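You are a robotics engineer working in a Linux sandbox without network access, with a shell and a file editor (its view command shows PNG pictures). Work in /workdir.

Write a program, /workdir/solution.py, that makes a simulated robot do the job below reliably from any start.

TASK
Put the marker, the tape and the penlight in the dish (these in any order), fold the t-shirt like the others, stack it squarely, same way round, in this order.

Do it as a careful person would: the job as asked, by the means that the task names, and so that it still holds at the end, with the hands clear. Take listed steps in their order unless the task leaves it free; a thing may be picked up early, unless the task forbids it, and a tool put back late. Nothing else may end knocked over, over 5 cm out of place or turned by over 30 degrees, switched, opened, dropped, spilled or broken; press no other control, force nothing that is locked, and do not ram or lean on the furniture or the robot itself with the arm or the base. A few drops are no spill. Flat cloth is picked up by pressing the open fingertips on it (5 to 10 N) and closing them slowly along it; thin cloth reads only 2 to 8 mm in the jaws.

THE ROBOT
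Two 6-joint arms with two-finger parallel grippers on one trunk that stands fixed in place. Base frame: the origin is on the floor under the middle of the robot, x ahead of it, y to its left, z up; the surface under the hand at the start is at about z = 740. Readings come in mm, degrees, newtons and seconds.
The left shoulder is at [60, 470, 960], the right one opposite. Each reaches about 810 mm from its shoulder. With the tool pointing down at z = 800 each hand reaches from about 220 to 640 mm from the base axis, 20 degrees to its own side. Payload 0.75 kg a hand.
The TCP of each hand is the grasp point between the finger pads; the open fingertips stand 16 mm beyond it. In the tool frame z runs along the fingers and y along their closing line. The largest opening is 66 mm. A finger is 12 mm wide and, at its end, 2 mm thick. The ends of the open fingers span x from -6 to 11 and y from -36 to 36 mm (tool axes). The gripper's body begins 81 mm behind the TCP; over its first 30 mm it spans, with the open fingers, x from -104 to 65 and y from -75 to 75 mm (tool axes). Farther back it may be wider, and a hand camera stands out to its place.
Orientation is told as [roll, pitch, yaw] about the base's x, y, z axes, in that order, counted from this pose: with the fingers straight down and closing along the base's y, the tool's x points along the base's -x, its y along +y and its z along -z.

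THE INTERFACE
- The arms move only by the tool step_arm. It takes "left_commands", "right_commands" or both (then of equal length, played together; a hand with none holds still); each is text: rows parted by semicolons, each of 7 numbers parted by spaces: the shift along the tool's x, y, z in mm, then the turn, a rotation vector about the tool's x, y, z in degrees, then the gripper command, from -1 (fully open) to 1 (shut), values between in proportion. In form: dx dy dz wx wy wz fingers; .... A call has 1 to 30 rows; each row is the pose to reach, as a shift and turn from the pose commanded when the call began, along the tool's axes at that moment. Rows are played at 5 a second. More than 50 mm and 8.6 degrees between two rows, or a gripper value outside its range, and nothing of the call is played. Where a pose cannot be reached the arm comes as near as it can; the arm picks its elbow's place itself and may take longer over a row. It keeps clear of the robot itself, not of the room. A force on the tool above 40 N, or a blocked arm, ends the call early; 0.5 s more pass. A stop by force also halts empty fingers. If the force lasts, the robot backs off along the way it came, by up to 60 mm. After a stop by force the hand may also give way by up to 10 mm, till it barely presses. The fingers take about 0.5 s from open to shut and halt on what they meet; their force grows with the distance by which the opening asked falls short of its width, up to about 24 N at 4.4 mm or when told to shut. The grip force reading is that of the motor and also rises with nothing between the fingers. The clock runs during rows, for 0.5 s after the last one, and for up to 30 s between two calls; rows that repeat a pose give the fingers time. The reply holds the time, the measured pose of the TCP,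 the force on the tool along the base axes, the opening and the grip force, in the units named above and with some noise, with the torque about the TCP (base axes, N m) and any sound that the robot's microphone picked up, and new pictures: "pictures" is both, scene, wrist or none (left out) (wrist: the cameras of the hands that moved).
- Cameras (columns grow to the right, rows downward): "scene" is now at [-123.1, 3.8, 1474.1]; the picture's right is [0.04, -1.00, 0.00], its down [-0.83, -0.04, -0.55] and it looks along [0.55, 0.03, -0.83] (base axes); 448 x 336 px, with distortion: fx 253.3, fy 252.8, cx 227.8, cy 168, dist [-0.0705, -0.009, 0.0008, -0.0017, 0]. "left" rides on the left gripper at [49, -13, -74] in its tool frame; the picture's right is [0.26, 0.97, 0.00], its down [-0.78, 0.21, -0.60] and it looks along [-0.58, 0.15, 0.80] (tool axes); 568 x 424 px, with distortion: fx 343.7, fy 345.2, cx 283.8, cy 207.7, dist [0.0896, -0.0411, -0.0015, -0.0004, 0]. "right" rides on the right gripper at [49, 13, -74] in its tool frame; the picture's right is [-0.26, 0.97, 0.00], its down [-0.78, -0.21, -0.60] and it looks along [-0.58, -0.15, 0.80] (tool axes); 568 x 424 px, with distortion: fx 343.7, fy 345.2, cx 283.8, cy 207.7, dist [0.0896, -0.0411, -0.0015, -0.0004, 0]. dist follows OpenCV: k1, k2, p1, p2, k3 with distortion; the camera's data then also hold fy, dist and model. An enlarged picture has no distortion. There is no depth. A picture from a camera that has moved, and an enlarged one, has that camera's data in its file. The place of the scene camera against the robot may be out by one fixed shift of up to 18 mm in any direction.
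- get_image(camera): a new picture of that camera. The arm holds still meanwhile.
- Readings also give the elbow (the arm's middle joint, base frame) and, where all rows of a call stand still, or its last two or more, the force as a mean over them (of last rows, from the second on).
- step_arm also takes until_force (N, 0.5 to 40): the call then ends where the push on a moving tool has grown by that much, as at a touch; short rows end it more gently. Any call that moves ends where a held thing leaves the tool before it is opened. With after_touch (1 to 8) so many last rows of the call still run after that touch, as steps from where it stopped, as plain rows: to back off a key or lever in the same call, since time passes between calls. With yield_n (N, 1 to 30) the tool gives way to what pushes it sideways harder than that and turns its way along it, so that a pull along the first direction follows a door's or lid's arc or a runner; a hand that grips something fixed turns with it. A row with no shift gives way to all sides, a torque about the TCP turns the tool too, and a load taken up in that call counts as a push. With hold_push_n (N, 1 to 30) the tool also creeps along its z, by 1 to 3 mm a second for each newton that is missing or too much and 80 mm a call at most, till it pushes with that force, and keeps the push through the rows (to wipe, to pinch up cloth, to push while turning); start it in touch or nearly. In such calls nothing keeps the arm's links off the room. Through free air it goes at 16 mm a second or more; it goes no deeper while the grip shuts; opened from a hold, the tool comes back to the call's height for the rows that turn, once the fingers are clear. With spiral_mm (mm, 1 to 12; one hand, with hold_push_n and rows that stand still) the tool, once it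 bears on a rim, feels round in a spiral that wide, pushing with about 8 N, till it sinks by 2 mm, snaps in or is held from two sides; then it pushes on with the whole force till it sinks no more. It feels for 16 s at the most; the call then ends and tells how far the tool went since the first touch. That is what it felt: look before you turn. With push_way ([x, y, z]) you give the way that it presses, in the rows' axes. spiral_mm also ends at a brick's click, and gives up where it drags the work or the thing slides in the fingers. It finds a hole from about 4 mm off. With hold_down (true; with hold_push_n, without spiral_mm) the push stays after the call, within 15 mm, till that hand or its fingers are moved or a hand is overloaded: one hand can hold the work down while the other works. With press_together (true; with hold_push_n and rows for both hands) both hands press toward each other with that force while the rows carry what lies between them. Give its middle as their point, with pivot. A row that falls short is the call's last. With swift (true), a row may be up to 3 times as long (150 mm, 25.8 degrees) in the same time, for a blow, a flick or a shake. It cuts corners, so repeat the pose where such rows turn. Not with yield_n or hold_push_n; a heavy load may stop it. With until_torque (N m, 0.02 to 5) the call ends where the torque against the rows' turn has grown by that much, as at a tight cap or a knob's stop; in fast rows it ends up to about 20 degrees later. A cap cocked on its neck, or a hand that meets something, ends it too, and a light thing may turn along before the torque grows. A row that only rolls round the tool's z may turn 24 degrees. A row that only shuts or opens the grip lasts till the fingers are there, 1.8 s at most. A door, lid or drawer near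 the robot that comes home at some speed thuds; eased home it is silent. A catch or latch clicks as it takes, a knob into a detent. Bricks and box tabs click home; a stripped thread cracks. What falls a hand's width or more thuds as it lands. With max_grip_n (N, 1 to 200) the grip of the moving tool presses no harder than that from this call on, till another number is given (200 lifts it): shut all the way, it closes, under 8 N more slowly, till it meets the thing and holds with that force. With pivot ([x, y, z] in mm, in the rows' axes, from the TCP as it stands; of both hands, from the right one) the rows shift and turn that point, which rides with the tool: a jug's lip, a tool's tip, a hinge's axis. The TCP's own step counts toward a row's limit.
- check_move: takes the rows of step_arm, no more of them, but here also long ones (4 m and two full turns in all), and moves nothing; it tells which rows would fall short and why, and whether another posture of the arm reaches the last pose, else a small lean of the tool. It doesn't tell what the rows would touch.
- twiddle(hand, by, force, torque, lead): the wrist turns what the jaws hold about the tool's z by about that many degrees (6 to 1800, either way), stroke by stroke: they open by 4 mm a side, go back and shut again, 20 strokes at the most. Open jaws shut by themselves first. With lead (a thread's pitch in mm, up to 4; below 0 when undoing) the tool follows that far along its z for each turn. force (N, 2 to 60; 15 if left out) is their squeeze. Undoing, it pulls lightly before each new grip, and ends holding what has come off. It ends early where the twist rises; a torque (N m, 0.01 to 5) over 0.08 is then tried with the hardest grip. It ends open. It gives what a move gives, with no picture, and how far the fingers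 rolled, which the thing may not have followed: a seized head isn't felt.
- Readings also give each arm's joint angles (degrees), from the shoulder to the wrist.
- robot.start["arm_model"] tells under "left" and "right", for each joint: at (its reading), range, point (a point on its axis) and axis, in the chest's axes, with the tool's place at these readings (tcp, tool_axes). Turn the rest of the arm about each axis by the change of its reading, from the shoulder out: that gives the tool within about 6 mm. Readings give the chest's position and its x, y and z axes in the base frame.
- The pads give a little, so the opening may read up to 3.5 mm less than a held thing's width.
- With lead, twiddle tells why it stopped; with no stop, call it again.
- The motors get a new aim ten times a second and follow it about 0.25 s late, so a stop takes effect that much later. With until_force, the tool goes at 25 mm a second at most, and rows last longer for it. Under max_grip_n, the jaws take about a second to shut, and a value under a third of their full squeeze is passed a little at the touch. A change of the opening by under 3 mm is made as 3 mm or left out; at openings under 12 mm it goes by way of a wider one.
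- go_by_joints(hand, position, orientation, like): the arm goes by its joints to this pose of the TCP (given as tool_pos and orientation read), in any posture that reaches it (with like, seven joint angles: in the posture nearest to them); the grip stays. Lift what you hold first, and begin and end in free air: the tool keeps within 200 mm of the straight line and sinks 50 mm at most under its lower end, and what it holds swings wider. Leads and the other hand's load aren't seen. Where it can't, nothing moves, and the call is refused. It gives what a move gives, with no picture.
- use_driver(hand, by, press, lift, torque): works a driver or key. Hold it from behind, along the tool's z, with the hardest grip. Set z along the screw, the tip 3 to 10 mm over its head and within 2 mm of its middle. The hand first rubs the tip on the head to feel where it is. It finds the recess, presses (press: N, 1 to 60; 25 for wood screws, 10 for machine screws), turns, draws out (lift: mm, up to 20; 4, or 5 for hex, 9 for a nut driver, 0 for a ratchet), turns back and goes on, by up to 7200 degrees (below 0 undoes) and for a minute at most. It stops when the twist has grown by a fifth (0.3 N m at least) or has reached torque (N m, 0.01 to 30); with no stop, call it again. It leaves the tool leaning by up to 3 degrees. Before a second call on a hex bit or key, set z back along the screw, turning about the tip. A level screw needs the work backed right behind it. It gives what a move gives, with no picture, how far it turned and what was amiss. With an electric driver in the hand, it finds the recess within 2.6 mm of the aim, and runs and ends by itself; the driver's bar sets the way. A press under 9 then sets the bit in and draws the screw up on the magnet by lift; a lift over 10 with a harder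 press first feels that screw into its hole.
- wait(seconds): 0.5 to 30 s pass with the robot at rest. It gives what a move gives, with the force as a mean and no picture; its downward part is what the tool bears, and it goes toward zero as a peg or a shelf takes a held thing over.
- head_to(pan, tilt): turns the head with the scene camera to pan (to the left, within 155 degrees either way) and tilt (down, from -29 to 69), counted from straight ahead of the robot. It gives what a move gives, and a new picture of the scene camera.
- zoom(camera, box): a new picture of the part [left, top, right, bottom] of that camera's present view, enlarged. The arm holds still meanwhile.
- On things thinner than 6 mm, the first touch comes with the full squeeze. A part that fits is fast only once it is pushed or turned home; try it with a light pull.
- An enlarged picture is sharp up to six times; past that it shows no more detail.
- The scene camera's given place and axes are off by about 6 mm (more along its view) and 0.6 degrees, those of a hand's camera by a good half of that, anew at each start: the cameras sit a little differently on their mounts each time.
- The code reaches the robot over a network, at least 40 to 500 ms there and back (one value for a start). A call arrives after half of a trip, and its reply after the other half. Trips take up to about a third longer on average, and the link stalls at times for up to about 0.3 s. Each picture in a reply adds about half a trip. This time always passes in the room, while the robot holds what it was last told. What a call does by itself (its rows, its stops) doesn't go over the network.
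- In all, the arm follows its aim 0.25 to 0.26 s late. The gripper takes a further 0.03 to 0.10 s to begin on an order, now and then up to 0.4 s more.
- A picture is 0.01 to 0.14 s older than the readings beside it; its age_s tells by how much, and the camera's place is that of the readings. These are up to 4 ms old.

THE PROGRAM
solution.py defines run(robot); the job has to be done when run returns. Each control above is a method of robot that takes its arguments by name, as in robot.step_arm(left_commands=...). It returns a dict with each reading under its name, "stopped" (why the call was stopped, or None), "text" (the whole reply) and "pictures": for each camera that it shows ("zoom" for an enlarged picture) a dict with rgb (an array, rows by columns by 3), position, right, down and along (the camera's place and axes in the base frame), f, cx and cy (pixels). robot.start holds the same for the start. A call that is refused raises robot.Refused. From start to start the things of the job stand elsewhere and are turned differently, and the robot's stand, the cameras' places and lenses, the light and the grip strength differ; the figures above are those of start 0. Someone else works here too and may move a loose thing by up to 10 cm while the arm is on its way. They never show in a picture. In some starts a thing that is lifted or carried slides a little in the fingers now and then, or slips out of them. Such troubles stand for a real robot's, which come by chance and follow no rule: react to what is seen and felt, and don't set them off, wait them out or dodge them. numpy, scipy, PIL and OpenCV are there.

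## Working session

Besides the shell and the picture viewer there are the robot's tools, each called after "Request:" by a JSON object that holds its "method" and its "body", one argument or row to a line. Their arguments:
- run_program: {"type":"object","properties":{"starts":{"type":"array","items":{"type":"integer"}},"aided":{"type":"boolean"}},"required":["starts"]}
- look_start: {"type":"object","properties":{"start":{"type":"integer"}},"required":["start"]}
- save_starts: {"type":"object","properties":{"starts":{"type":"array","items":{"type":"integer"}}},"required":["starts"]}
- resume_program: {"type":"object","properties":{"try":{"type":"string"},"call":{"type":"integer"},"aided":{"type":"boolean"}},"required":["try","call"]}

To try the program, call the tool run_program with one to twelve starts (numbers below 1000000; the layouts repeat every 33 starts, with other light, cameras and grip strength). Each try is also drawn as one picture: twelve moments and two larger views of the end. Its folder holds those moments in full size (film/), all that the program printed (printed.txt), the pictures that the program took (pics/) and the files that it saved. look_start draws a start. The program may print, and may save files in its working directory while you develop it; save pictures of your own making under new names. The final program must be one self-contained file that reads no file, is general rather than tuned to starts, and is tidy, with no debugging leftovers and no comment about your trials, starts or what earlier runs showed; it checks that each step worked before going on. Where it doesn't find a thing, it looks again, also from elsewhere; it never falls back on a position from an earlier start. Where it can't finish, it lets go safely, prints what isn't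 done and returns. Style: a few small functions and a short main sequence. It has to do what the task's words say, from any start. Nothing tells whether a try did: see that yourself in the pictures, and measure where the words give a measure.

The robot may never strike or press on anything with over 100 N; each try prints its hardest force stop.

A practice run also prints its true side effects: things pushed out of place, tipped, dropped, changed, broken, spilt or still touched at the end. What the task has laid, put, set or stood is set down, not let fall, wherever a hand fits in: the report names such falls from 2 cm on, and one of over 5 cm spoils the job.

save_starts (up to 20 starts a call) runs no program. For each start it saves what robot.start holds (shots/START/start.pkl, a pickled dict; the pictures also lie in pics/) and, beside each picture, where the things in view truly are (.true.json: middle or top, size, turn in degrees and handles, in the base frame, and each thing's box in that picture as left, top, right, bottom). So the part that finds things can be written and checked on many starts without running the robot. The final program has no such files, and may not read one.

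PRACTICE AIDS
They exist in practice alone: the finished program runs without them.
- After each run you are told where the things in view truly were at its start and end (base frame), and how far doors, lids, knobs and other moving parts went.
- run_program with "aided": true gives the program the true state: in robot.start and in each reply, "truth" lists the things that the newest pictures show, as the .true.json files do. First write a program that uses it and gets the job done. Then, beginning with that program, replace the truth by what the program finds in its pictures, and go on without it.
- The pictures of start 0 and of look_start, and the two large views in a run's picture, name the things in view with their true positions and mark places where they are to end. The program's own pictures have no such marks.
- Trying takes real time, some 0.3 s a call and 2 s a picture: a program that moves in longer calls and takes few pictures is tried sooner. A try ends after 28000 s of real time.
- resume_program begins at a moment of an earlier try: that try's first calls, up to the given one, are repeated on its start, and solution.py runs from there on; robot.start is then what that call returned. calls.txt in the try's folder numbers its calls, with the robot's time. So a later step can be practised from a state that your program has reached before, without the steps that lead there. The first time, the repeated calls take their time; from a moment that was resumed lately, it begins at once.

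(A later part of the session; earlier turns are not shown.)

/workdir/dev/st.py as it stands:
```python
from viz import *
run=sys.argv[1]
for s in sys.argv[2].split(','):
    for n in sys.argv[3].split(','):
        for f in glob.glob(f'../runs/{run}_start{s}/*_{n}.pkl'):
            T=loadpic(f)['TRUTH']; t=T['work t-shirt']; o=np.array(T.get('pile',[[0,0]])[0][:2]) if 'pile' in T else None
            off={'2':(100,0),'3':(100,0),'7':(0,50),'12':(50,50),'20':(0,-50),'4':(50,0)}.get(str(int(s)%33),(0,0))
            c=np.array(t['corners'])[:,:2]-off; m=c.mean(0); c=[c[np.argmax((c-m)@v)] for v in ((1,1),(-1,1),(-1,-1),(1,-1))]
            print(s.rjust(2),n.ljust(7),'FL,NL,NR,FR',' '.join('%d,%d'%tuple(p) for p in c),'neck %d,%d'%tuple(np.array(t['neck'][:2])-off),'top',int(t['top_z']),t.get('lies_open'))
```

```bash
cd /workdir/dev; python3 row.py 019 0,1,5,8,2,7,9,10,11,12 flap,end0,end1,end2 8 240; python3 st.py 019 0,1,5,8,2,7,9,10,11,12 end0,end1,end2; for s in 3 20; do echo == $s; tail -n 25 ../runs/019_start$s/log.txt | cut -c1-220; done
```

```text
 0 end0    FL,NL,NR,FR 557,-437 211,-424 198,-675 525,-649 neck 547,-558 top 829 0.27
 0 end1    FL,NL,NR,FR 548,-432 204,-434 193,-707 529,-701 neck 550,-563 top 825 0.29
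 1 end0    FL,NL,NR,FR 549,-429 205,-435 208,-683 530,-638 neck 550,-550 top 829 0.27
 1 end1    FL,NL,NR,FR 536,-435 198,-443 204,-684 539,-702 neck 545,-566 top 825 0.28
 1 end2    FL,NL,NR,FR 524,-431 187,-454 203,-684 540,-700 neck 541,-563 top 825 0.28
 5 end0    FL,NL,NR,FR 555,-424 213,-427 229,-689 535,-650 neck 554,-555 top 825 0.26
 5 end1    FL,NL,NR,FR 555,-427 209,-440 227,-707 545,-705 neck 566,-556 top 823 0.28
 8 end0    FL,NL,NR,FR 551,-442 210,-428 199,-670 516,-672 neck 541,-561 top 826 0.26
 8 end1    FL,NL,NR,FR 551,-447 208,-430 192,-699 519,-723 neck 553,-557 top 823 0.29
 2 end0    FL,NL,NR,FR 552,-419 216,-410 213,-673 522,-646 neck 553,-535 top 831 0.28
 2 end1    FL,NL,NR,FR 551,-433 205,-430 225,-697 533,-695 neck 557,-548 top 821 0.3
 2 end2    FL,NL,NR,FR 541,-426 195,-441 213,-679 536,-691 neck 553,-541 top 824 0.29
 7 end0    FL,NL,NR,FR 552,-452 210,-426 181,-634 497,-675 neck 517,-542 top 824 0.26
 7 end1    FL,NL,NR,FR 553,-459 207,-428 181,-629 499,-718 neck 542,-576 top 824 0.27
 7 end2    FL,NL,NR,FR 554,-458 207,-428 190,-640 498,-719 neck 542,-576 top 823 0.27
 9 end0    FL,NL,NR,FR 557,-426 208,-427 207,-672 524,-648 neck 556,-546 top 828 0.26
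 9 end1    FL,NL,NR,FR 553,-430 205,-441 203,-707 537,-705 neck 559,-556 top 823 0.3
10 end0    FL,NL,NR,FR 536,-401 204,-433 222,-699 551,-685 neck 559,-537 top 823 0.29
10 end1    FL,NL,NR,FR 540,-412 204,-439 221,-700 561,-700 neck 564,-551 top 825 0.3
11 end0    FL,NL,NR,FR 551,-425 213,-400 219,-628 542,-699 neck 558,-554 top 855 0.29
11 end1    FL,NL,NR,FR 551,-424 213,-398 206,-692 541,-698 neck 558,-554 top 820 0.31
12 end0    FL,NL,NR,FR 552,-431 208,-421 198,-644 522,-679 neck 546,-553 top 826 0.27
12 end1    FL,NL,NR,FR 553,-435 209,-419 207,-650 520,-717 neck 554,-564 top 826 0.28
12 end2    FL,NL,NR,FR 553,-434 209,-419 213,-647 515,-720 neck 553,-564 top 826 0.28
== 3
[ 292]  set [395.  18.] 108 [ 0.7  0.5 -0.7] 15.6
[ 350] pick left marker [394.  15.] 109 (array([391.,  15.]), 108, 20) {'centre': [394.0, 19.0, 755.0], 'yaw': 109.0}
[ 354]  jaws [-2.8 -1.  -0. ]
[ 361]  down [-0.3 -0.1] [-1.3  2.3  1.4]
[ 381]  likeness 4227 0.98
[ 381]  lifted True 16.4
[ 391]  set [418. 343.] 13 [1.9 1.9 1.8] 16.4
[ 399] items done 145.4 [[-35, -5, 0, 92, 0, 93, -35], [-35, -5, 0, 91, 0, 93, -35]]
[ 401] init {'own': [[353, -294, 742], [266, 134, 713], [669, 280, 747], [779, -398, 744]], 'nec': [823.0, -59.0, 742.0], 'top': 784.0, 'cor': [[649, 296, 742], [272, 151, 733], [353, -294, 742], [779, -398, 744]]} [[482
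[ 401]  shirt [813. -58.] 9.3 526 58
[ 416]  press {'left': ([-0.5, -0.8, 2.5], 10.2)}
[ 439]  press {'left': ([-0.9, -1.6, 5.2], 15.0)}
[ 495] freed {'own': [[353, -294, 742], [260, 135, 717], [669, 280, 747], [779, -398, 744]], 'nec': [823.0, -59.0, 742.0], 'top': 784.0, 'cor': [[649, 296, 742], [260, 135, 717], [353, -294, 742], [779, -398, 744]]} [[48
[ 495]  hem 60 {'left': array([263., 111., 740.]), 'right': array([ 363., -268.,  740.])} [[18, 3, 0, 104, 0, 73, -71], [18, 0, 0, 104, 0, 74, -71]]
[ 512]  press {'left': ([1.0, -3.3, 5.7], 15.8), 'right': ([0.5, -2.0, 4.1], 18.5)}
[ 546]  pinch {'left': 0.0, 'right': 3.4} t 166.8
[ 609] freed {'own': [[372, -296, 750], [264, 135, 700], [669, 280, 747], [779, -398, 744]], 'nec': [823.0, -59.0, 742.0], 'top': 784.0, 'cor': [[649, 296, 742], [256, 126, 707], [372, -296, 750], [779, -398, 744]]} [[48
[ 609]  hem 56 {'left': array([256., 105., 740.]), 'right': array([ 372., -271.,  740.])} [[18, 2, 0, 105, 0, 73, -71], [19, 2, 0, 103, 0, 74, -70]]
[ 631]  press {'left': ([0.9, 0.5, 6.0], 11.4), 'right': ([0.6, -0.1, 4.1], 20.4)}
[ 670]  pinch {'left': 0.0, 'right': 3.4} t 179.0
[ 716] freed {'own': [[369, -302, 743], [268, 129, 693], [669, 280, 747], [779, -398, 744]], 'nec': [823.0, -59.0, 742.0], 'top': 784.0, 'cor': [[649, 296, 742], [274, 150, 729], [369, -302, 743], [779, -398, 744]]} [[48
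[ 716]  hem 49 {'left': array([255.,  98., 740.]), 'right': array([ 378., -277.,  740.])} [[18, 2, 0, 105, 0, 73, -71], [19, 2, 0, 104, 0, 74, -70]]
[ 736]  press {'left': ([1.9, -2.6, 5.7], 19.1), 'right': ([1.1, -0.9, 4.1], 15.3)}
[ 828]  pinch {'left': 0.0, 'right': 5.5} t 194.8
[ 873] FAILED taking the hem failed three times
== 20
[  72]  lifted True 29.2
[  82]  set [289. 378.] -19 [ 1.8 -3.6 -1.3] 29.0
[  93] pick right tape [ 400. -391.] 72 (array([ 399., -391.]), 72, 26) {'centre': [401.0, -389.0, 753.0], 'yaw': -107.0}
[  96]  jaws [-1.2  0.4 -0. ]
[  98]  down [-0.1  0. ] [ 0.3 -0.8 -0.2]
[ 101]  lifted True 52.1
[ 116]  set [387.  22.] 107 [ 2.  -0.4  0.3] 52.1
[ 158] pick left tape [390.  29.] 107 (array([386.,  29.]), 106, 26) {'centre': [388.0, 29.0, 756.0], 'yaw': -74.0}
[ 162]  jaws [-3.8 -1.2 -0. ]
[ 169]  down [0.2 0.1] [-1.8  0.5 -0.4]
[ 185]  likeness 7945 0.96
[ 185]  lifted True 51.7
[ 193]  set [357. 320.] -19 [-5.2 -1.9  1.2] 51.4
[ 201] pick right marker [ 279. -381.] 176 (array([ 279., -382.]), 176, 20) {'centre': [279.0, -379.0, 751.0], 'yaw': -5.0}
[ 204]  jaws [ 0.1  1.2 -0. ]
[ 205]  down [-0.1 -1.1] [ 0.4  0.3 -0.7]
[ 208]  lifted True 16.0
[ 219]  set [387.  22.] 107 [1.2 2.  2.1] 16.0
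[ 234] pick left marker [384.  31.] 108 (array([381.,  30.]), 108, 20) {'centre': [385.0, 32.0, 755.0], 'yaw': 109.0}
[ 237]  jaws [-3.8 -1.2 -0. ]
[ 239]  down [1.6 0.5] [-2.8  0.1 -2.7]
[ 261]  likeness 7292 0.89
[ 261]  lifted True 16.2
[ 270]  set [286. 294.] -19 [ 0.   3.5 -1.3] 16.2
[ 300] FAILED the dish is nowhere to be seen
```

View /workdir/dev/out/b.png

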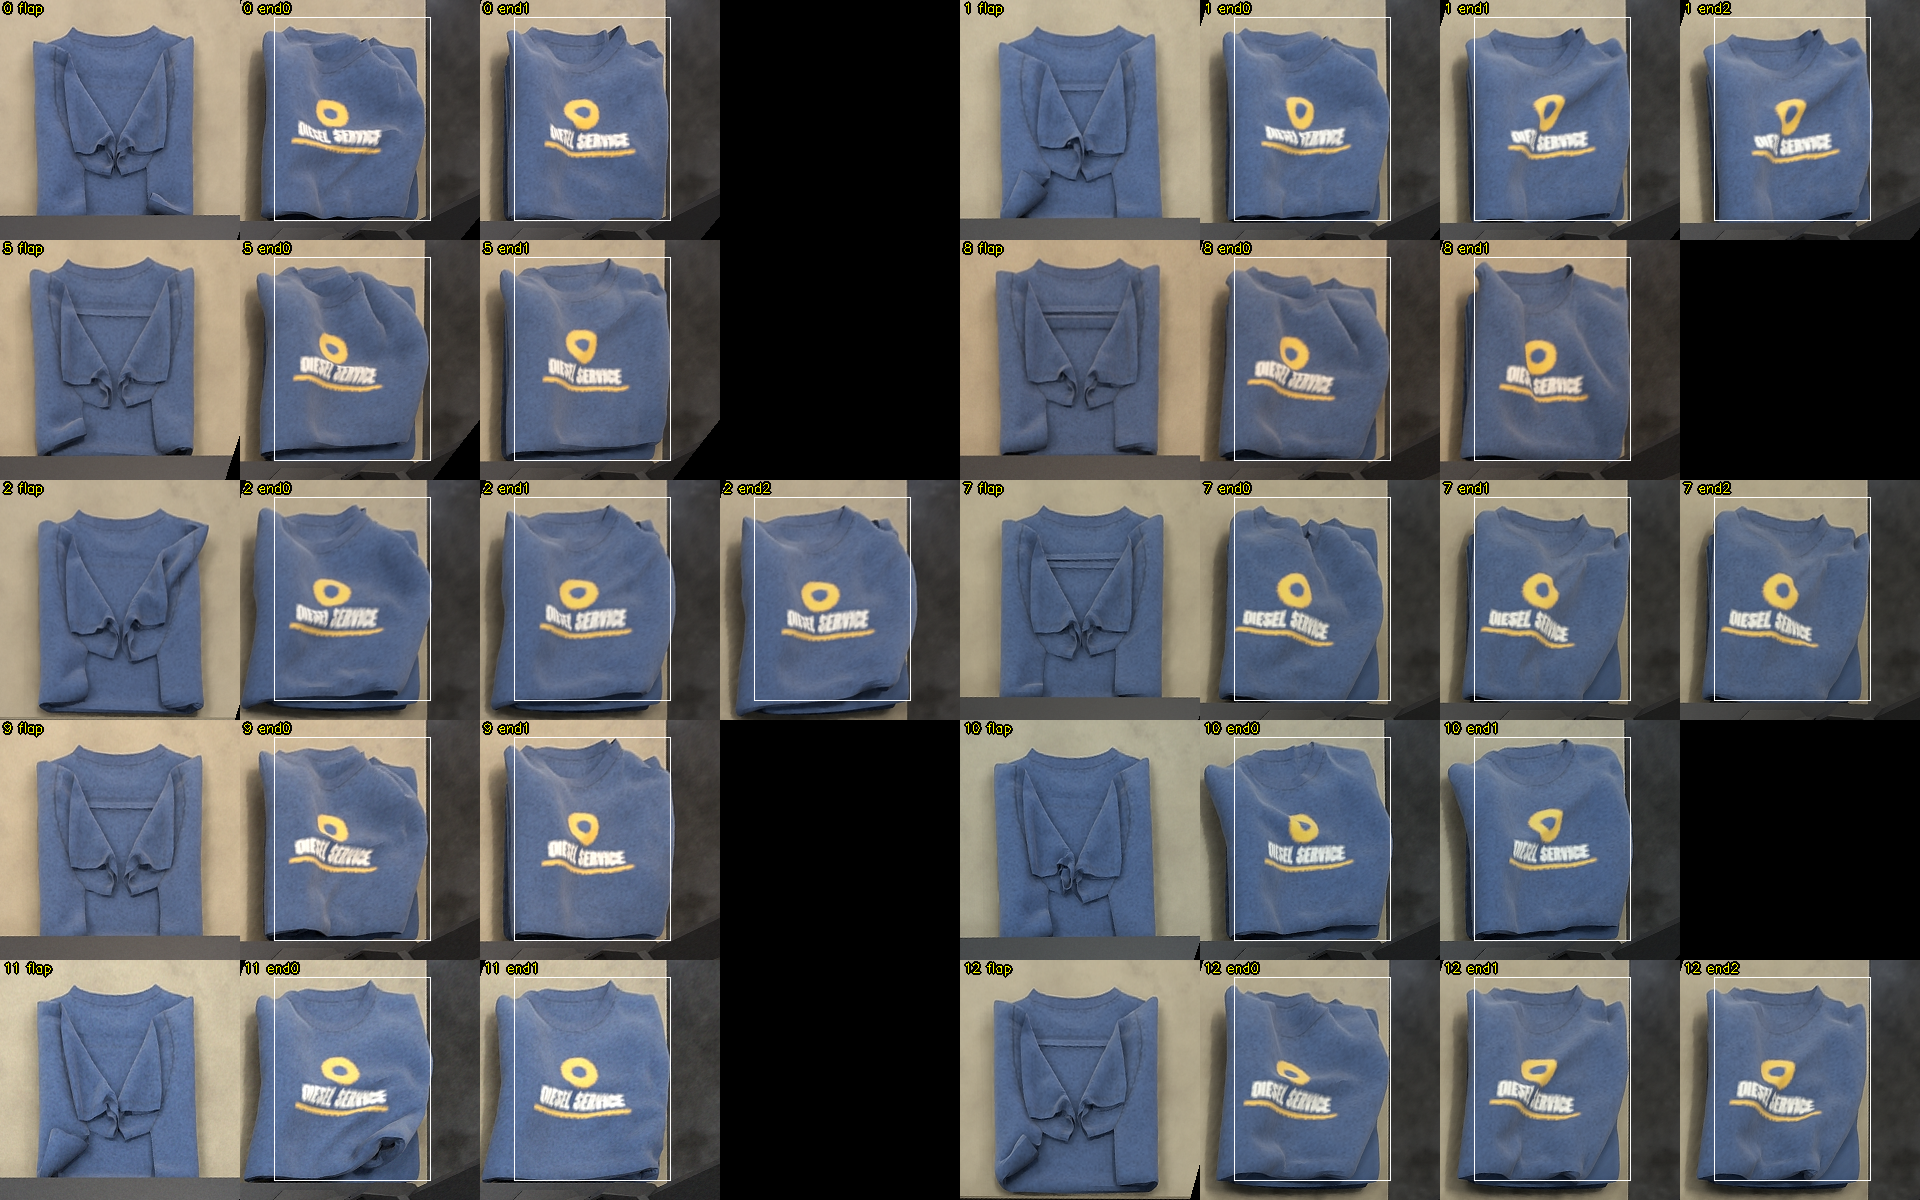

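```bash
cd /workdir/dev; cat src/a_base.py src/dev_head.py
```

```text
"""Puts the marker, the tape and the penlight in the dish, folds the t-shirt and stacks it.

The t-shirt lies face down. Its hem is folded up to the shoulders and its left side is folded in;
it is then drawn up to the pile and its right side is folded by turning it over onto the pile,
which leaves it face up with the collar on the far side. Lengths are in mm, angles in degrees.
"""
import math
import re
from collections import namedtuple

import cv2
import numpy as np
from scipy.optimize import least_squares
from scipy.spatial.transform import Rotation

TABLE = 740.0
SIDE = {'left': 1, 'right': -1}
DOWN = np.diag([-1.0, 1.0, -1.0])      # tool axes with the fingers straight down
TIP = np.array([2.5, 0.0, 16.0])       # middle of the fingertips in the tool frame
TIP_EDGE = np.array([6.0, 0.0, 0.0])   # from there to the corner that the head sees
OPEN, SHUT = 66.0, 0.0
ARM_LENGTH = 585.0                     # from the shoulder to the wrist, nearly stretched
TRUNK_CLEARANCE = 262.0                # nearer than this x the hand has to lean back

# Hue range (OpenCV) and least saturation; length, width and height.
COLOURS = {'dish': (-8, 5, 120), 'penlight': (7, 15, 120), 'marker': (18, 32, 125),
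           'tape': (45, 85, 60), 'cloth': (98, 125, 48)}
SIZES = {'dish': (170, 140, 30), 'penlight': (96, 30, 19), 'marker': (127, 19, 20), 'tape': (57, 52, 26)}
# Places in the dish, along it and across it: where a thing is lowered, and where it is slid to then.
SLOTS = {'penlight': ((-12, 24), (-32, 38)), 'tape': ((38, -14), (54, 6)), 'marker': ((-4, -39), (-4, -42))}

Thing = namedtuple('Thing', 'centre yaw height', defaults=[0])


class Failed(Exception):
    """A step could not be done."""


# ---------------------------------------------------------------- geometry

def heading(angle):
    return np.array([math.cos(math.radians(angle)), math.sin(math.radians(angle))])


def bearing(vector):
    return math.degrees(math.atan2(vector[1], vector[0]))


def nearest_turn(angle, wanted, period=180):
    return (angle - wanted + period / 2) % period - period / 2 + wanted


def at(xy, z):
    return np.array([xy[0], xy[1], z], float)


def leaned(axes, lean, toward):
    """The tool tilted so that its fingers point by `lean` toward the bearing `toward`."""
    return Rotation.from_rotvec(lean * at(heading(toward - 90), 0), degrees=True).as_matrix() @ axes


def tool(yaw, lean=0, toward=0):
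    """Tool axes with the fingers closing across the bearing `yaw`."""
    return leaned(Rotation.from_euler('z', yaw, degrees=True).as_matrix() @ DOWN, lean, toward)


def shoulder(hand):
    return np.array([60.0, 470.0 * SIDE[hand], 960.0])


def outward(hand, point):
    return bearing(point[:2] - shoulder(hand)[:2])


def stretch(hand, tip, axes):
    return np.linalg.norm(tip - 208 * axes[:, 2] - shoulder(hand))


def reaching(hand, tip, axes, toward=None):
    """The axes, tilted outward no more than it takes to reach the point."""
    toward = outward(hand, tip) if toward is None else toward
    for lean in range(80):
        if stretch(hand, tip, leaned(axes, lean, toward)) <= ARM_LENGTH:
            return leaned(axes, lean, toward)
    return leaned(axes, 45, toward)


def level(hand, tip, yaw):
    """Axes that close across `yaw` with both fingertips at one height, wherever that can be."""
    yaw = nearest_turn(yaw, outward(hand, tip))
    back = np.clip((TRUNK_CLEARANCE + 20 - tip[0]) * 0.3, 0, 18)
    return reaching(hand, tip, tool(yaw, back, 180), yaw)


def lowest(axes, opening):
    """How far the lowest corner of the fingertips stands under their middle."""
    return 8.5 * abs(axes[2, 0]) + (opening / 2 + 2) * abs(axes[2, 1])


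class Frame:
    """A t-shirt's axes on the table: d runs from the neck to the hem, w to the left."""

    def __init__(self, neck, yaw):
        self.neck, self.yaw = np.array(neck, float), yaw
        self.up, self.left = heading(yaw), heading(yaw + 90)

    def __call__(self, d, w, z=TABLE):
        return at(self.neck - d * self.up + w * self.left, z)

    def measure(self, points):
        offset = np.asarray(points)[..., :2] - self.neck
        return -offset @ self.up, offset @ self.left


# ---------------------------------------------------------------- arms

class Arms:
    """Moves the fingertips through way points (tip, axes, opening); None keeps a value."""

    def __init__(self, robot):
        self.robot, self.reply = robot, robot.start
        self.aim = {hand: (self.tip(hand), self.axes(hand), OPEN) for hand in SIDE}

    def axes(self, hand):
        return Rotation.from_euler('xyz', self.reply[hand + '_orientation'], degrees=True).as_matrix() @ DOWN

    def tip(self, hand):
        return np.array(self.reply[hand + '_tool_pos']) + self.axes(hand) @ TIP

    def width(self, hand):
        return self.reply[hand + '_width']

    def plan(self, ways, step):
        """Rows that lead through the way points, as many for one hand as for the other."""
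        poses = {hand: [self.aim[hand]] for hand in ways}
        for goals in zip(*ways.values()):
            legs = {}
            for hand, goal in zip(ways, goals):
                begin = poses[hand][-1]
                end = [b if g is None else g for b, g in zip(begin, (*goal, None, None))]
                legs[hand] = begin, end, Rotation.from_matrix(begin[1].T @ end[1]).as_rotvec()
            count = math.ceil(max(max(np.linalg.norm(end[0] - begin[0]) / step, np.linalg.norm(turn) / 0.14, 1)
                                  for begin, end, turn in legs.values()) - 1e-6)
            for hand, (begin, end, turn) in legs.items():
                poses[hand] += [(begin[0] + f * (end[0] - begin[0]),
                                 begin[1] @ Rotation.from_rotvec(f * turn).as_matrix(),
                                 begin[2] + f * (end[2] - begin[2])) for f in np.linspace(0, 1, count + 1)[1:]]
        return {hand: rows[1:] for hand, rows in poses.items()}

    def move(self, ways, step=47, hold=0):
        """Returns whether the way was played to its end; rows that fall short are passed over."""
        ways = {hand: rows + rows[-1:] * hold for hand, rows in self.plan(ways, step).items()}
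        for _ in range(8):
            poses = self.plan(ways, step)
            played = self.play({hand: rows[:30] for hand, rows in poses.items()})
            ways = {hand: rows[played:] for hand, rows in poses.items() if rows[played:]}
            if self.reply['stopped'] or not ways:
                break
        return not self.reply['stopped'] and not ways

    def play(self, poses, **options):
        """Sends one call and returns how many of its rows were played: it ends at a row that falls short."""
        commands = {}
        for hand, rows in poses.items():
            tip0, axes0, _ = self.aim[hand]
            commands[hand + '_commands'] = '; '.join(' '.join('%.3f' % value for value in (
                *(axes0.T @ (tip - axes @ TIP - tip0) + TIP),
                *Rotation.from_matrix(axes0.T @ axes).as_rotvec(degrees=True),
                1 - 2 * opening / OPEN)) for tip, axes, opening in rows)
        self.reply = self.robot.step_arm(**commands, **options)
        short = re.search(r'out of reach\D*(\d+)', self.reply['text'])
        played = int(short[1]) if short else len(rows)
        if self.reply['stopped'] or short: note('STOP', self.reply['t'], self.reply['stopped'], len(rows), [l[:250] for l in self.reply['text'].split('\n') if 'out of reach' in l], {h: (np.round(poses[h][played - 1][0]), np.round(self.tip(h) - poses[h][played - 1][0])) for h in poses})  # dev
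        for hand, rows in poses.items():
            tip, axes, opening = rows[played - 1]
            if self.reply['stopped'] or (short and np.linalg.norm(self.tip(hand) - tip) > 12):
                tip, axes = self.tip(hand), self.axes(hand)
            self.aim[hand] = tip, axes, opening
        return played

    def approach(self, tips, step=14):
        """Goes the rest of the way from where the soft joints have really got to."""
        return self.move({hand: [(self.aim[hand][0] + tip - self.tip(hand),)] for hand, tip in tips.items()}, step, 1)

    def shift(self, hands, *offsets, step=47):
        return self.move({hand: [(self.aim[hand][0] + offset,) for offset in offsets] for hand in hands}, step)

    def feel(self, offsets, force):
        """Moves the hands slowly by their offsets until the push on one has grown by `force`."""
        ways = {hand: [(self.aim[hand][0] + offset,)] for hand, offset in offsets.items()}
        self.play(self.plan(ways, 5), until_force=force)

    def grip(self, hands, opening):
        return self.move({hand: [(None, None, opening)] for hand in hands}, hold=1)

    def rise(self, hands, *offsets):
        """Like shift, but the empty hands tilt outward where they would come near full stretch."""
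        return self.move({hand: [(self.aim[hand][0] + offset, reaching(hand, self.aim[hand][0] + offset, self.aim[hand][1]))
                                 for offset in offsets] for hand in hands})

    def park(self, hands=SIDE):
        """Raises the hands and takes them out of the head's view."""
        for _ in range(3):
            ways = {}
            for hand in hands:
                tip, axes, _ = self.aim[hand]
                above = at(tip + 0.08 * (shoulder(hand) - tip), max(tip[2], 900))
                ways[hand] = [(above, reaching(hand, above, axes)), (at((330, 660 * SIDE[hand]), 1070), tool(0))]
            if self.move(ways):
                return
        raise Failed('the hands could not be taken clear')


# ---------------------------------------------------------------- eyes

def project(picture, points):
    offset = np.asarray(points, float) - picture['position']
    depth = offset @ picture['along']
    return np.stack([picture['cx'] + picture['f'] * (offset @ picture['right']) / depth,
                     picture['cy'] + picture['f'] * (offset @ picture['down']) / depth], -1)


def on_plane(picture, pixels, z):
    slopes = (np.reshape(pixels, (-1, 2)) - [picture['cx'], picture['cy']]) / picture['f']
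    rays = slopes @ np.array([picture['right'], picture['down']]) + picture['along']
    return (picture['position'] + rays * (z - picture['position'][2]) / rays[:, 2:])[:, :2].astype(np.float32)


def sampled(picture, points):
    """The picture's colours at a grid of points."""
    return cv2.remap(cv2.GaussianBlur(picture['rgb'], (0, 0), 1), project(picture, points).astype(np.float32), None, cv2.INTER_LINEAR)


def grid(xs, ys, z):
    x, y = np.meshgrid(xs, ys, indexing='ij')
    return np.dstack([x, y, np.full(x.shape, z)])


def corrected(picture, error):
    """The picture with its camera shifted by error[:3] and turned by error[3:]."""
    turn = Rotation.from_rotvec(error[3:], degrees=True)
    return {**picture, 'position': picture['position'] + error[:3],
            **{axis: turn.apply(picture[axis]) for axis in ('right', 'down', 'along')}}


def patches(mask):
    """Outlines of a mask's patches, the largest first."""
    mask = cv2.morphologyEx(mask.astype(np.uint8), cv2.MORPH_OPEN, np.ones((3, 3), np.uint8))
    outlines = cv2.findContours(mask, cv2.RETR_EXTERNAL, cv2.CHAIN_APPROX_NONE)[0]
    return sorted((o for o in outlines if cv2.contourArea(o) > 30), key=cv2.contourArea, reverse=True)


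def coloured(picture, name):
    hsv = cv2.cvtColor(cv2.GaussianBlur(picture['rgb'], (0, 0), 0.8), cv2.COLOR_RGB2HSV).astype(int)
    low, high, saturation = COLOURS[name]
    return patches(((hsv[..., 0] - low) % 180 <= high - low) & (hsv[..., 1] >= saturation) & (hsv[..., 2] > 40))


def footprint(picture, outline, base, height):
    """What a block stands on: the overlap of its outline as cast on its bottom and on its top."""
    area, overlap = cv2.intersectConvexConvex(*(
        cv2.convexHull(on_plane(picture, outline, base + part * height)) for part in (0.12, 0.88)))
    if area < 150:
        return None
    centre, sides, yaw = cv2.minAreaRect(overlap)
    return Thing(np.array(centre), yaw if sides[0] >= sides[1] else yaw + 90, height), np.array(sorted(sides)[::-1])


def spot_thing(picture, name, base=TABLE, tolerance=1.0):
    """The patch of the thing's colour that has its size, lying flat or else on its edge, if there is one."""
    length, width, height = SIZES[name]
    outlines = coloured(picture, name)
    for sides, tall in (((length, width), height), ((length, height), width)):
        slack = 9 + 0.12 * np.array(sides)
        prints = filter(None, (footprint(picture, outline, base, tall) for outline in outlines))
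        misfit, thing = min(((max(abs(size - sides) / slack), thing) for thing, size in prints),
                            key=lambda pair: pair[0], default=(2, None))
        if misfit < tolerance:
            return thing
        if name == 'dish':
            break
    return None


def spot_fingertip(picture, tip, axes):
    """The pixel where the dark, shut fingers end."""
    rgb = cv2.GaussianBlur(picture['rgb'], (0, 0), 1).astype(int)
    expected = project(picture, tip)
    along = expected - project(picture, tip - 30 * axes[:, 2])
    along /= np.linalg.norm(along)
    scale = picture['f'] / np.linalg.norm(tip - picture['position'])
    offset = (np.dstack(np.indices(rgb.shape[:2])[::-1]) - expected) / scale
    window = np.linalg.norm(offset, axis=2) < 45
    dark = (rgb.max(2) < 0.55 * np.percentile(rgb.max(2), 60)) & (np.ptp(rgb, axis=2) < 18)
    outlines = patches(dark & window)
    if not outlines:
        return None
    pixels = outlines[0][:, 0]
    return pixels[pixels @ along > (pixels @ along).max() - 2].mean(0)


class Eyes:
    """Enlarged pictures of the head camera, with its place corrected against the fingertips."""

    def __init__(self, robot):
        self.robot, self.error = robot, np.zeros(6)
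        self.view = robot.head_to(pan=-8, tilt=50)['pictures']['scene']

    def look(self, centre, radius):
        """A picture of what lies within `radius` (one number, or along x and y) of a point."""
        corners = [np.array(centre) + at(np.array([a, b]) * radius, 0) for a in (-1, 1) for b in (-1, 1)]
        pixels = project(self.view, corners)
        size = self.view['rgb'].shape[1::-1]
        box = [*np.clip(pixels.min(0), 0, size), *np.clip(pixels.max(0), 0, size)]
        picture = self.robot.zoom(camera='scene', box=[int(edge) for edge in box])
        if 'truth' in picture: truths(picture)  # dev
        self.last = corrected(picture['pictures']['zoom'], self.error); return self.last  # dev
        return corrected(picture['pictures']['zoom'], self.error)

    def from_hand(self, hand):
        height, width, _ = self.robot.start['pictures'][hand]['rgb'].shape
        return self.robot.zoom(camera=hand, box=[0, 0, width, height])['pictures']['zoom']

    def calibrate(self, arms):
        sightings = []

        def misses(error):
            return np.array([(project(corrected(picture, error), tip) - pixel) * 900 / picture['f']
                             for picture, tip, pixel in sightings])

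        for places in (((520, 330, 805), (390, -580, 830)), ((510, 140, 815), (540, -290, 810)),
                       ((340, 80, 815), (330, -200, 815)), ((340, 300, 810), (440, -220, 815))):
            arms.move({hand: [(np.add(place, (0, 0, 40)), tool(0), SHUT), (np.array(place, float),)]
                       for hand, place in zip(SIDE, places)}, hold=1)
            for hand in SIDE:
                tip = arms.tip(hand) + arms.axes(hand) @ TIP_EDGE
                picture = self.look(tip, 70)
                pixel = spot_fingertip(picture, tip, arms.axes(hand))
                if pixel is not None:
                    sightings.append((picture, tip, pixel))
        if len(sightings) < 4:
            raise Failed('the head camera does not see the fingertips')
        self.error = least_squares(lambda e: np.r_[misses(e).ravel() / 2, e[:3] / 12, e[3:] / 0.5],
                                   np.zeros(6), loss='soft_l1').x
        note('calib', np.round(self.error, 1), np.round(misses(self.error)).tolist())  # dev
        if np.median(np.linalg.norm(misses(self.error), axis=1)) > 8:
            raise Failed('the head camera and the arms disagree')

    def search(self, name, near=None):
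        """Looks for a thing where it was last, then part by part over the table."""
        parts = [(x, y, TABLE) for y in (380, -330, 20, -620) for x in (370, 680)]
        for centre in ([at(near, TABLE)] if near is not None else []) + parts:
            thing = spot_thing(self.look(centre, (230, 260)), name)
            if thing:
                return thing
        return None
import pickle, time, builtins
LOG = open('log.txt', 'w'); TRUTH = {}; COUNT = [0]; T0 = time.time(); K = {}
def note(*a): builtins.print('[%4d]' % (time.time() - T0), *a, file=LOG, flush=True)
def keep(name, pic):
    pickle.dump({**pic, 'TRUTH': dict(TRUTH)}, open('%02d_%s.pkl' % (COUNT[0], name), 'wb')); COUNT[0] += 1
def truths(reply):
    TRUTH.update({t['name']: t for t in reply['truth'] if 'centre' in t and t['name'] != 'folded t-shirt'})
    pile = [t for t in reply['truth'] if t['name'] == 'folded t-shirt']
    if pile: TRUTH['pile'] = [[int(c) for c in t.get('centre', t.get('top', [0]))] + [t.get('yaw')] for t in pile]
def state(name, eyes, wide=False):
    if wide: eyes.look((400, -30, 800), (300, 400))
    keep(name, eyes.last); t = TRUTH.get('work t-shirt', {})
    note(name, {k[:3]: [[int(c) for c in p] for p in t[k]] if k in ('own_corners', 'corners') else t[k] for k in ('own_corners', 'neck', 'top_z', 'corners') if k in t}, TRUTH.get('pile'))
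BASE = dict(hw=195, W=44, out=8, land=118, apex=-15, run=30, lean=-35, endz=22, back=430, taut=19, ahead=8, more=4,
            cuff=225, slack=(24, 24), skew=(0, 0), farc=100, fzig={}, fh=28, fh2=0, drag_d=190, lift=35, gap=-12, tw=50, roll=(15, 15),
            turn_d=194, arc=45, zig={}, leans=(20, -25, -35), turn_step=35, pics=1, endw=38, endh=23,
            rounds=2, tol=(20, 28), limit=55, order=1, fd=62, fahead=8, nahead=-4,
            ew=44, elift=24, elean=14, edepth=4, push=7, eroll=0, eback=10)
def joints(arms): return [[int(a) for a in arms.reply[h + '_joint angles']] for h in SIDE]
def variant(robot):
    return {**BASE, **VAR.get('all', {}), **VAR.get(IDS.get(tuple(robot.start['left_tool_pos'])), {})}
```

```bash
cd /workdir/dev; cat src/c_cloth.py src/d_main.py
```

```text
# ---------------------------------------------------------------- the t-shirt

SHIRT_LENGTH = 700.0
Pile = namedtuple('Pile', 'frame length width top')


def cloth_outline(eyes, centre, radius, z=TABLE + 5):
    """The outline of the largest piece of cloth around a point."""
    picture = eyes.look(at(centre, TABLE), radius)
    outlines = coloured(picture, 'cloth')
    if not outlines:
        raise Failed('the t-shirt is nowhere to be seen')
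    return on_plane(picture, outlines[0], z)


def survey_pile(arms, eyes):
    """Feels for the pile's top and measures its edges. Its frame starts at the top shirt's neck."""
    outline = cloth_outline(eyes, (440, -600), (270, 200), TABLE + 30)
    middle = (outline.min(0) + outline.max(0)) / 2
    picture = eyes.last
    arms.move({'right': [(at(middle, 900), tool(0), SHUT), (at(middle, 830),)]})
    arms.feel({'right': (0, 0, -85)}, 9)
    top = arms.tip('right')[2]
    note('pile top', top)  # dev
    arms.park(['right'])
    upper, lower = (on_plane(picture, coloured(picture, 'cloth')[0], z) for z in (top - 6, (top + TABLE) / 2 + 2))
    flank = upper[(abs(upper[:, 0] - middle[0]) < 110) & (upper[:, 1] < middle[1])]
    yaw = math.degrees(math.atan(np.polyfit(flank[:, 0], flank[:, 1], 1)[0]))
    axes = Frame((0, 0), yaw)
    far, right = axes.measure(lower)[0].min(), np.median(axes.measure(flank)[1])
    near, left = axes.measure(lower)[0].max(), np.percentile(axes.measure(lower)[1], 90)
    return Pile(Frame(axes(far, (left + right) / 2)[:2], yaw), near - far, left - right, top)


def neck_of(outline, frame):
    """The middle between the two peaks of the neckline, which lie about the frame's middle line."""
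    d, w = frame.measure(outline)
    first = np.argmin(np.where(abs(w) < 150, d, np.inf))
    second = np.argmin(np.where(abs(abs(w - w[first]) - 140) < 28, d, np.inf))
    return outline[[first, second]].mean(0)


def spread_shirt(eyes, centre):
    """The outline and the frame of the t-shirt while both sleeves are out."""
    outline = cloth_outline(eyes, centre, (340, 400))
    cuffs = outline[[np.argmax(outline[:, 1]), np.argmin(outline[:, 1])]]
    rough = Frame(cuffs.mean(0), bearing(cuffs[0] - cuffs[1]) - 90)
    return outline, Frame(neck_of(outline, rough), rough.yaw)


def hem_middle(outline, frame):
    """(d, w) of the hem's middle; the trunk may hide one corner, so d is that of the lower one."""
    d, w = frame.measure(outline)
    corners = [np.argmax(d + w), np.argmax(d - w)]
    return d[corners].max(), w[corners].mean()


def hem_at(outline, frame, w):
    d, across = frame.measure(outline)
    return d[abs(across - w) < 12].max()


def side_at(outline, frame, d, side):
    along, w = frame.measure(outline)
    return side * (side * w[abs(along - d) < 12]).max()


def press(arms, grips, surface):
    """Sets the open fingertips on the cloth; grips maps hands to (place, axes, opening)."""
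    arms.move({hand: [(at(place, surface + 100), axes, opening), (at(place, surface + 40),)]
               for hand, (place, axes, opening) in grips.items()})
    arms.approach({hand: at(place, surface + 28) for hand, (place, _, _) in grips.items()})
    goals = {hand: at(place, surface - 2.5 + lowest(axes, opening)) for hand, (place, axes, opening) in grips.items()}
    arms.approach(goals)
    for _ in range(2):
        light = [hand for hand in grips if arms.tip(hand)[2] - goals[hand][2] < 3]
        note(' press', {h: (np.round(arms.tip(h) - goals[h], 1).tolist(), arms.reply[h + '_force'][2]) for h in grips})  # dev
        if not light:
            break
        for hand in light:
            goals[hand][2] -= 3
        arms.shift(light, (0, 0, -3), (0, 0, -3))


def holds_cloth(arms, hands):
    return all(arms.width(hand) > 0.7 for hand in hands)


def pinch(arms, grips, surface=TABLE, slide=(0, 0)):
    """Pinches the cloth up, sliding meanwhile. Returns whether every hand holds it; if not, all let go."""
    press(arms, grips, surface)
    if np.any(slide):
        arms.move({hand: [(arms.aim[hand][0] + at(slide, 0), None, 12), (None, None, SHUT)] for hand in grips}, 9, 1)
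    else:
        arms.grip(grips, SHUT)
    if holds_cloth(arms, grips):
        arms.shift(grips, (0, 0, 16), (0, 0, 16))
    note(' pinch', {h: arms.width(h) for h in grips}, 't', arms.reply['t'])  # dev
    if holds_cloth(arms, grips):
        return True
    let_go(arms, grips, np.zeros(2))
    return False


def let_go(arms, hands, away, opening=36):
    arms.grip(hands, opening)
    arms.rise(hands, at(12 * away, 25), at(10 * away, 80))


def persist(what, attempt, *arguments):
    for _ in range(3):
        if attempt(*arguments):
            return
    raise Failed(what + ' failed three times')


def free_hem(arms, outline, shirt):
    """Moves the hem away from the trunk, so that the hands have room to take it by its edge."""
    hem, middle = hem_middle(outline, shirt)
    note(' shirt', np.round(shirt.neck), round(shirt.yaw, 1), round(hem), round(middle))  # dev
    places = {hand: shirt(hem - 20, middle + side * K['hw']) for hand, side in SIDE.items()}
    ways = {hand: TRUNK_CLEARANCE + 37 - place[0] for hand, place in places.items() if place[0] < TRUNK_CLEARANCE + 20}
    if ways:
        press(arms, {hand: (places[hand], tool(shirt.yaw, 18, 180), 40) for hand in ways}, TABLE)
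        arms.move({hand: [(arms.aim[hand][0] + (way, 0, 0),)] for hand, way in ways.items()}, step=15, hold=1)
        arms.shift(ways, (0, 0, 70))


def take_hem(arms, eyes, shirt):
    """Takes the hem by its edge with both hands, one finger of each beside it and one on it."""
    arms.move({hand: [(at((400, 360 * side), 960), tool(-90 * side))] for hand, side in SIDE.items()})
    outline = cloth_outline(eyes, (480, -30), (300, 400))
    state('freed', eyes)  # dev
    _, middle = hem_middle(outline, shirt)
    grips = {}
    for hand, side in SIDE.items():
        across = middle + side * K['hw']
        place = shirt(hem_at(outline, shirt, across) - K['W'] / 2 + K['out'], across)
        grips[hand] = place, tool(-90 * side), K['W']
    note(' hem', round(middle), {h: np.round(g[0]) for h, g in grips.items()}, joints(arms))  # dev
    return pinch(arms, grips)


def carry_hem(arms, table, spread, stations, step=40):
    """Leads both hands through stations (d, height, lean toward the neck) of the table's frame."""
    ways = {hand: [] for hand in SIDE}
    for d, height, lean in stations:
        for hand, side in SIDE.items():
            tip = table(d, side * spread, TABLE + height)
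            ways[hand].append((tip, reaching(hand, tip, tool(table.yaw - 90 * side, lean, table.yaw))))
    if not (arms.move(ways, step) and holds_cloth(arms, SIDE)):
        raise Failed('the hem slipped from the fingers')


def fold_hem(arms, eyes, table, length):
    """Lifts the hem, draws the shirt smooth until its neck is at the table frame's origin, and lays the hem over."""
    outline, shirt = spread_shirt(eyes, (520, -30))
    state('init', eyes)  # dev
    free_hem(arms, outline, shirt)
    persist('taking the hem', take_hem, arms, eyes, shirt)
    spread = np.linalg.norm(arms.tip('left') - arms.tip('right')) / 2 + K.get('spread', -2)
    begin = np.mean([table.measure(arms.tip(hand))[0] for hand in SIDE])
    back, height = K['back'], 330
    carry_hem(arms, table, spread, [(begin, 100, 0), (begin + 30, 220, 5), (back, height, 10)])
    spread += K['taut']
    carry_hem(arms, table, spread, [(back, height, 10)])
    for _ in range(4):
        neck = neck_of(cloth_outline(eyes, table(-10, 0), (130, 170)), table)
        short = -table.measure(neck)[0]
        note(' neck', np.round(neck), round(short), back, TRUTH.get('work t-shirt', {}).get('neck'))  # dev
        if short < 7:
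            break
        back += short + 4
        carry_hem(arms, table, spread, [(back, height, 10)], 15)
    state('up', eyes, True)  # dev
    land = K['land'] - short
    rise = length - K['land']
    carry_hem(arms, table, spread, [(length + 15, rise + K['apex'], 0), (land + K['run'] + 110, 140, -20), (land + K['run'], 38, K['lean'])])
    carry_hem(arms, table, spread, [(land, 32, K['lean'])], 20)
    arms.approach({hand: table(land, side * spread, TABLE + K['endz']) for hand, side in SIDE.items()})
    state('rawover', eyes, True)  # dev
    let_go(arms, SIDE, table.up)
    arms.park()


def take_cuff(arms, eyes, hand, shirt, d):
    """Pinches a sleeve near its end."""
    outline = cloth_outline(eyes, shirt(d, SIDE[hand] * 200), (200, 210))
    place = shirt(d, side_at(outline, shirt, d, SIDE[hand]) - SIDE[hand] * 24)
    return pinch(arms, {hand: (place, level(hand, place, shirt.yaw), 36)})


def arch(begin, end, height, swerve, count=10):
    """Points of a bow from begin to end; swerve maps parts of the way to offsets along x."""
    angles = np.linspace(0, math.pi, count + 1)[1:]
    parts = (1 - np.cos(angles)) / 2
    aside = np.interp(parts, [0, *swerve, 1], [0, *swerve.values(), 0])
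    return [at(begin + part * (end - begin) + (x, 0, 0), begin[2] + (end[2] - begin[2]) * a / math.pi + height * math.sin(a))
            for a, part, x in zip(angles, parts, aside)]


def fold_side(arms, eyes, hand, shirt, width, height):
    """Folds a side in, so that its fold comes to lie half the width from the shirt's middle."""
    side = SIDE[hand]
    persist('taking the %s sleeve' % hand, take_cuff, arms, eyes, hand, shirt, K['cuff'])
    d, w = shirt.measure(arms.tip(hand))
    way = arch(shirt(d, w, TABLE + 12), shirt(d + K['skew'][side > 0], side * (width + K['slack'][side > 0]) - w, TABLE + height), K['farc'], K['fzig'])
    if not arms.move({hand: [(tip, reaching(hand, tip, tool(shirt.yaw))) for tip in way]}, 35):
        raise Failed('the %s sleeve slipped from the fingers' % hand)
    let_go(arms, [hand], -side * shirt.left)
    arms.park([hand])


def left_fold(eyes, shirt, pile):
    """The frame of the shirt as it lies now, and how far its left fold is from the pile."""
    outline = cloth_outline(eyes, shirt(170, 60), (250, 260))
    fold = np.array([shirt(d, side_at(outline, shirt, d, 1)) for d in range(80, 340, 20)])
    d, w = pile.frame.measure(fold)
    turned = -math.degrees(math.atan(np.polyfit(d, w, 1)[0]))
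    now = Frame(neck_of(outline, shirt), pile.frame.yaw + turned)
    note(' fold', round(w.mean() - pile.width / 2), 'turned', round(turned, 1), 'neck', np.round(pile.frame.measure(now.neck)), TRUTH.get('work t-shirt', {}).get('neck'))  # dev
    return now, w.mean() - pile.width / 2


def take_fold(arms, eyes, shirt, d, side):
    """Takes a side of the folded shirt by its edge, one finger beside it and one on it."""
    outline = cloth_outline(eyes, shirt(170, 40 * side), (240, 200))
    place = shirt(d, side_at(outline, shirt, d, side) - side * (K['tw'] / 2 - 10))
    return pinch(arms, {'right': (place, reaching('right', place, tool(shirt.yaw, 20 * (side > 0), shirt.yaw - 90)), K['tw'])},
                 slide=-side * K['roll'][side > 0] * shirt.left)


def draw_to_pile(arms, eyes, shirt, pile):
    """Draws the folded shirt by its right edge until that lies on the pile's edge."""
    shirt, distance = left_fold(eyes, shirt, pile)
    state('flap', eyes)  # dev
    persist('taking the right fold', take_fold, arms, eyes, shirt, K['drag_d'], -1)
    goal = pile.width + K['gap']
    way = (goal - distance) * pile.frame.left + (pile.frame.measure(shirt.neck)[0] + K['ahead']) * pile.frame.up
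    length, start = np.linalg.norm(way), arms.tip('right')[:2]
    along = way / length
    note(' way', np.round(way))  # dev
    stations = [(20, 0), (length - 140, 0), (length - 70, K['lift']), (length - 30, K['lift'])]
    arms.move({'right': [(at(start + gone * along, pile.top + height),) for gone, height in stations]}, 25)
    for _ in range(3):
        now, distance = left_fold(eyes, Frame(shirt.neck + arms.tip('right')[:2] - start, shirt.yaw), pile)
        if distance - goal < 5 or not holds_cloth(arms, ['right']):
            break
        arms.shift(['right'], at((distance - goal) * along, 0), step=15)
    arms.move({'right': [(at(arms.aim['right'][0], pile.top + 22),)]})
    let_go(arms, ['right'], -shirt.left)
    return now


def turn_onto_pile(arms, eyes, shirt, pile):
    """Turns the folded shirt over its right edge onto the pile, like a page."""
    persist('taking the left fold', take_fold, arms, eyes, shirt, K['turn_d'], 1)
    begin = arms.tip('right')
    end = pile.frame(K['turn_d'] - K['ahead'], K['endw'] - pile.width / 2, pile.top + K['endh'])
    way = arch(at(begin, TABLE + 20), end, K['arc'], K['zig'])
    poses = [(tip, tool(shirt.yaw, lean, shirt.yaw - 90)) for tip, lean in zip(way, np.interp(range(1, 11), (0, 4, 10), K['leans']))]
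    for k, part in enumerate((poses[:3], poses[3:5], poses[5:7], poses[7:]) if K['pics'] else (poses,)):
        if k: eyes.look(pile.frame(180, 130, 800), (220, 300)); keep('rawturn%d' % k, eyes.last)  # dev
        if not arms.move({'right': part}, K['turn_step']):
            raise Failed('the left fold slipped from the fingers')
    arms.approach({'right': end})
    let_go(arms, ['right'], -shirt.left, 50)


def pile_from_above(arms, eyes, pile):
    """Pictures of the pile's right and left side by the right hand's camera, always from the same places."""
    pictures = {}
    arms.move({'right': [(at(arms.aim['right'][0], 920),), (pile.frame(160, -15, 1080), tool(pile.frame.yaw - 75), SHUT)]})
    for side, w in ((-1, -15), (1, 186)):
        arms.move({'right': [(pile.frame(190, w, 1080),)]}, hold=2)
        pictures[side] = eyes.from_hand('right')
        keep('wpile%d' % (side > 0), pictures[side])  # dev
    return pictures


def tint(picture):
    """Red against blue: over 1 on the table, under 0.78 on cloth, and lower on the pile than on the t-shirt."""
    rgb = cv2.GaussianBlur(picture['rgb'].astype(np.float32), (0, 0), 1.5) + 1
    return rgb[..., 0] / rgb[..., 2]


def largest_patch(picture, mask, z):
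    outlines = patches(cv2.morphologyEx(mask.astype(np.uint8), cv2.MORPH_OPEN, np.ones((7, 7), np.uint8)))
    if not outlines:
        raise Failed("the hand's camera does not see the t-shirt on the pile")
    return on_plane(picture, outlines[0], z)


def corners_of(outline, frame, side):
    """The near and the far corner on one side."""
    d, w = frame.measure(outline)
    return np.array([outline[reach > reach.max() - 5].mean(0) for reach in (side * w + d, side * w - d)])


def outlines_on_pile(bare, covered, pile, side):
    """One side of the pile and of the shirt on it, both shifted so that the pile's lies where it was surveyed."""
    before, after = tint(bare), tint(covered)
    under = largest_patch(bare, before < 0.78, pile.top - 8)
    over = largest_patch(covered, (after < 0.78) & (after > np.median(before[before < 0.78]) + 0.03), pile.top + 17)
    surveyed = [pile.frame(d, side * pile.width / 2)[:2] for d in (pile.length + 4, 30)]
    shift = (surveyed - corners_of(under, pile.frame, side)).mean(0)
    return under + shift, over + shift


def inset(under, over, frame, d, side):
    """How far the shirt's edge lies inside the pile's."""
    return side * (side_at(under, frame, d, side) - side_at(over, frame, d, side))


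def pinch_on_pile(arms, pile, place, side):
    """Takes the shirt by its edge with a light push, the outer finger on the pile."""
    axes = tool(pile.frame.yaw, K['elean'], pile.frame.yaw - 90 * side)
    low = pile.top + lowest(axes, K['ew'])
    arms.move({'right': [(at(place, low + 110), axes, K['ew']), (at(place, low + 42),)]})
    arms.approach({'right': at(place, low + 28)})
    arms.approach({'right': at(place, low + K['edepth'])})
    tip, f = arms.aim['right'][0], arms.reply['right_force']
    z = arms.tip('right')[2] - low  # dev
    slide = at(-side * K['eroll'] * pile.frame.left, 0)
    rows = [(tip + part * slide, axes, (1 - part) * K['ew']) for part in [0] * 5 * bool(K['push']) + [0.2, 0.4, 0.6, 0.8, 1, 1]]
    arms.play({'right': rows}, **({'hold_push_n': K['push']} if K['push'] else {}))
    note(' ppinch', round(z), f, round(arms.tip('right')[2] - low), arms.reply['right_force'], arms.width('right'))  # dev
    return holds_cloth(arms, ['right'])


def pull_edge(arms, pile, edge, way, side):
    """Takes the shirt's edge at a point and carries it along the way."""
    place = edge[:2] - side * (K['ew'] / 2 - 8) * pile.frame.left
    if pinch_on_pile(arms, pile, place, side):
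        goal = place + way - side * K['eback'] * pile.frame.left
        here = arms.tip('right')[:2]
        arms.shift(['right'], (0, 0, K['elift']), at(goal - here, K['elift']), step=12)
        note(' held', arms.width('right'))  # dev
        arms.approach({'right': at(goal, pile.top + 14)})
    let_go(arms, ['right'], side * pile.frame.left, K['ew'])


def square_corners(arms, eyes, pile, bare):
    """Pulls the corners that trailed in the turn out to the pile's."""
    frame = pile.frame
    for turn in range(K['rounds'] + 1):
        covered = pile_from_above(arms, eyes, pile)
        pulls = []
        arms.move({'right': [(at((330, -780), 1040), tool(0))]}); eyes.look(pile.frame(180, 0, 790), (230, 200)); state('end%d' % turn, eyes)  # dev
        for side in (-1, 1):
            under, over = outlines_on_pile(bare[side], covered[side], pile, side)
            ends = [frame.measure(outline)[0][side * frame.measure(outline)[1] > 55] for outline in (under, over)]
            note(' side', side, 'insets', [round(inset(under, over, frame, d, side)) for d in (55, 120, 190, 260, pile.length - 25)], 'far', round(ends[1].min() - ends[0].min()), 'near', round(ends[0].max() - ends[1].max()))  # dev
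            for d, ahead in ((min(ends[1].max() - 35, pile.length - 20), K['nahead']), (K['fd'], K['fahead']))[::K['order']]:
                lag = inset(under, over, frame, d, side)
                if lag > K['tol'][side > 0] and (side < 0 or (turn and d < 100)):
                    pulls.append((frame(d, side_at(over, frame, d, side)), side * min(lag, K['limit']) * frame.left + ahead * frame.up, side))
        if not pulls or turn == K['rounds']:
            return
        for pull in pulls:
            pull_edge(arms, pile, *pull)


def run(robot):
    K.update(variant(robot))  # dev
    arms, eyes = Arms(robot), Eyes(robot)
    try:
        eyes.calibrate(arms)
        arms.park()
        pile = survey_pile(arms, eyes)
        note('pile', np.round(pile.frame.neck), round(pile.frame.yaw, 1), np.round(pile[1:]))  # dev
        table = Frame(pile.frame(-K['ahead'] - K['more'], pile.width / 2 + 381)[:2], pile.frame.yaw)
        relay = relay_spot(eyes.look((380, 0, TABLE), 200))
        things = {name: find(arms, eyes, name) for name in ('dish', *SLOTS)}
        home = things.pop('dish')
        dish = slide_dish(arms, eyes, home, max(home.centre[1], table(0, 462)[1]))
        for name, thing in things.items():
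            dish = put_in_dish(arms, eyes, name, thing, dish, relay)
        arms.park()
        note('items done', arms.reply['t'], joints(arms))  # dev
        if not K.get('items_only'):  # dev
            fold_hem(arms, eyes, table, pile.length)
            _, shirt = spread_shirt(eyes, table(150, 0))
            state('half', eyes); note(' shirt', np.round(shirt.neck), round(shirt.yaw, 1))  # dev
            bare = pile_from_above(arms, eyes, pile)
            arms.park(['right'])
            fold_side(arms, eyes, 'right', shirt, pile.width, K['fh'])
            fold_side(arms, eyes, 'left', shirt, pile.width, K['fh'] + K['fh2'])
            shirt = draw_to_pile(arms, eyes, shirt, pile)
            arms.move({'right': [(at((330, -700), 1000), tool(0))]})
            eyes.look(pile.frame(180, 140, 790), (230, 340)); state('dragged', eyes)  # dev
            turn_onto_pile(arms, eyes, shirt, pile)
            square_corners(arms, eyes, pile, bare)
        dish = slide_dish(arms, eyes, find(arms, eyes, 'dish', dish.centre), home.centre[1])
        arms.park()
        eyes.look(at(dish.centre, TABLE), 130); keep('rawdish', eyes.last); note('done', arms.reply['t'])  # dev
    except Failed as failure:
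        print('Not done:', failure)
        note('FAILED', failure)  # dev
```

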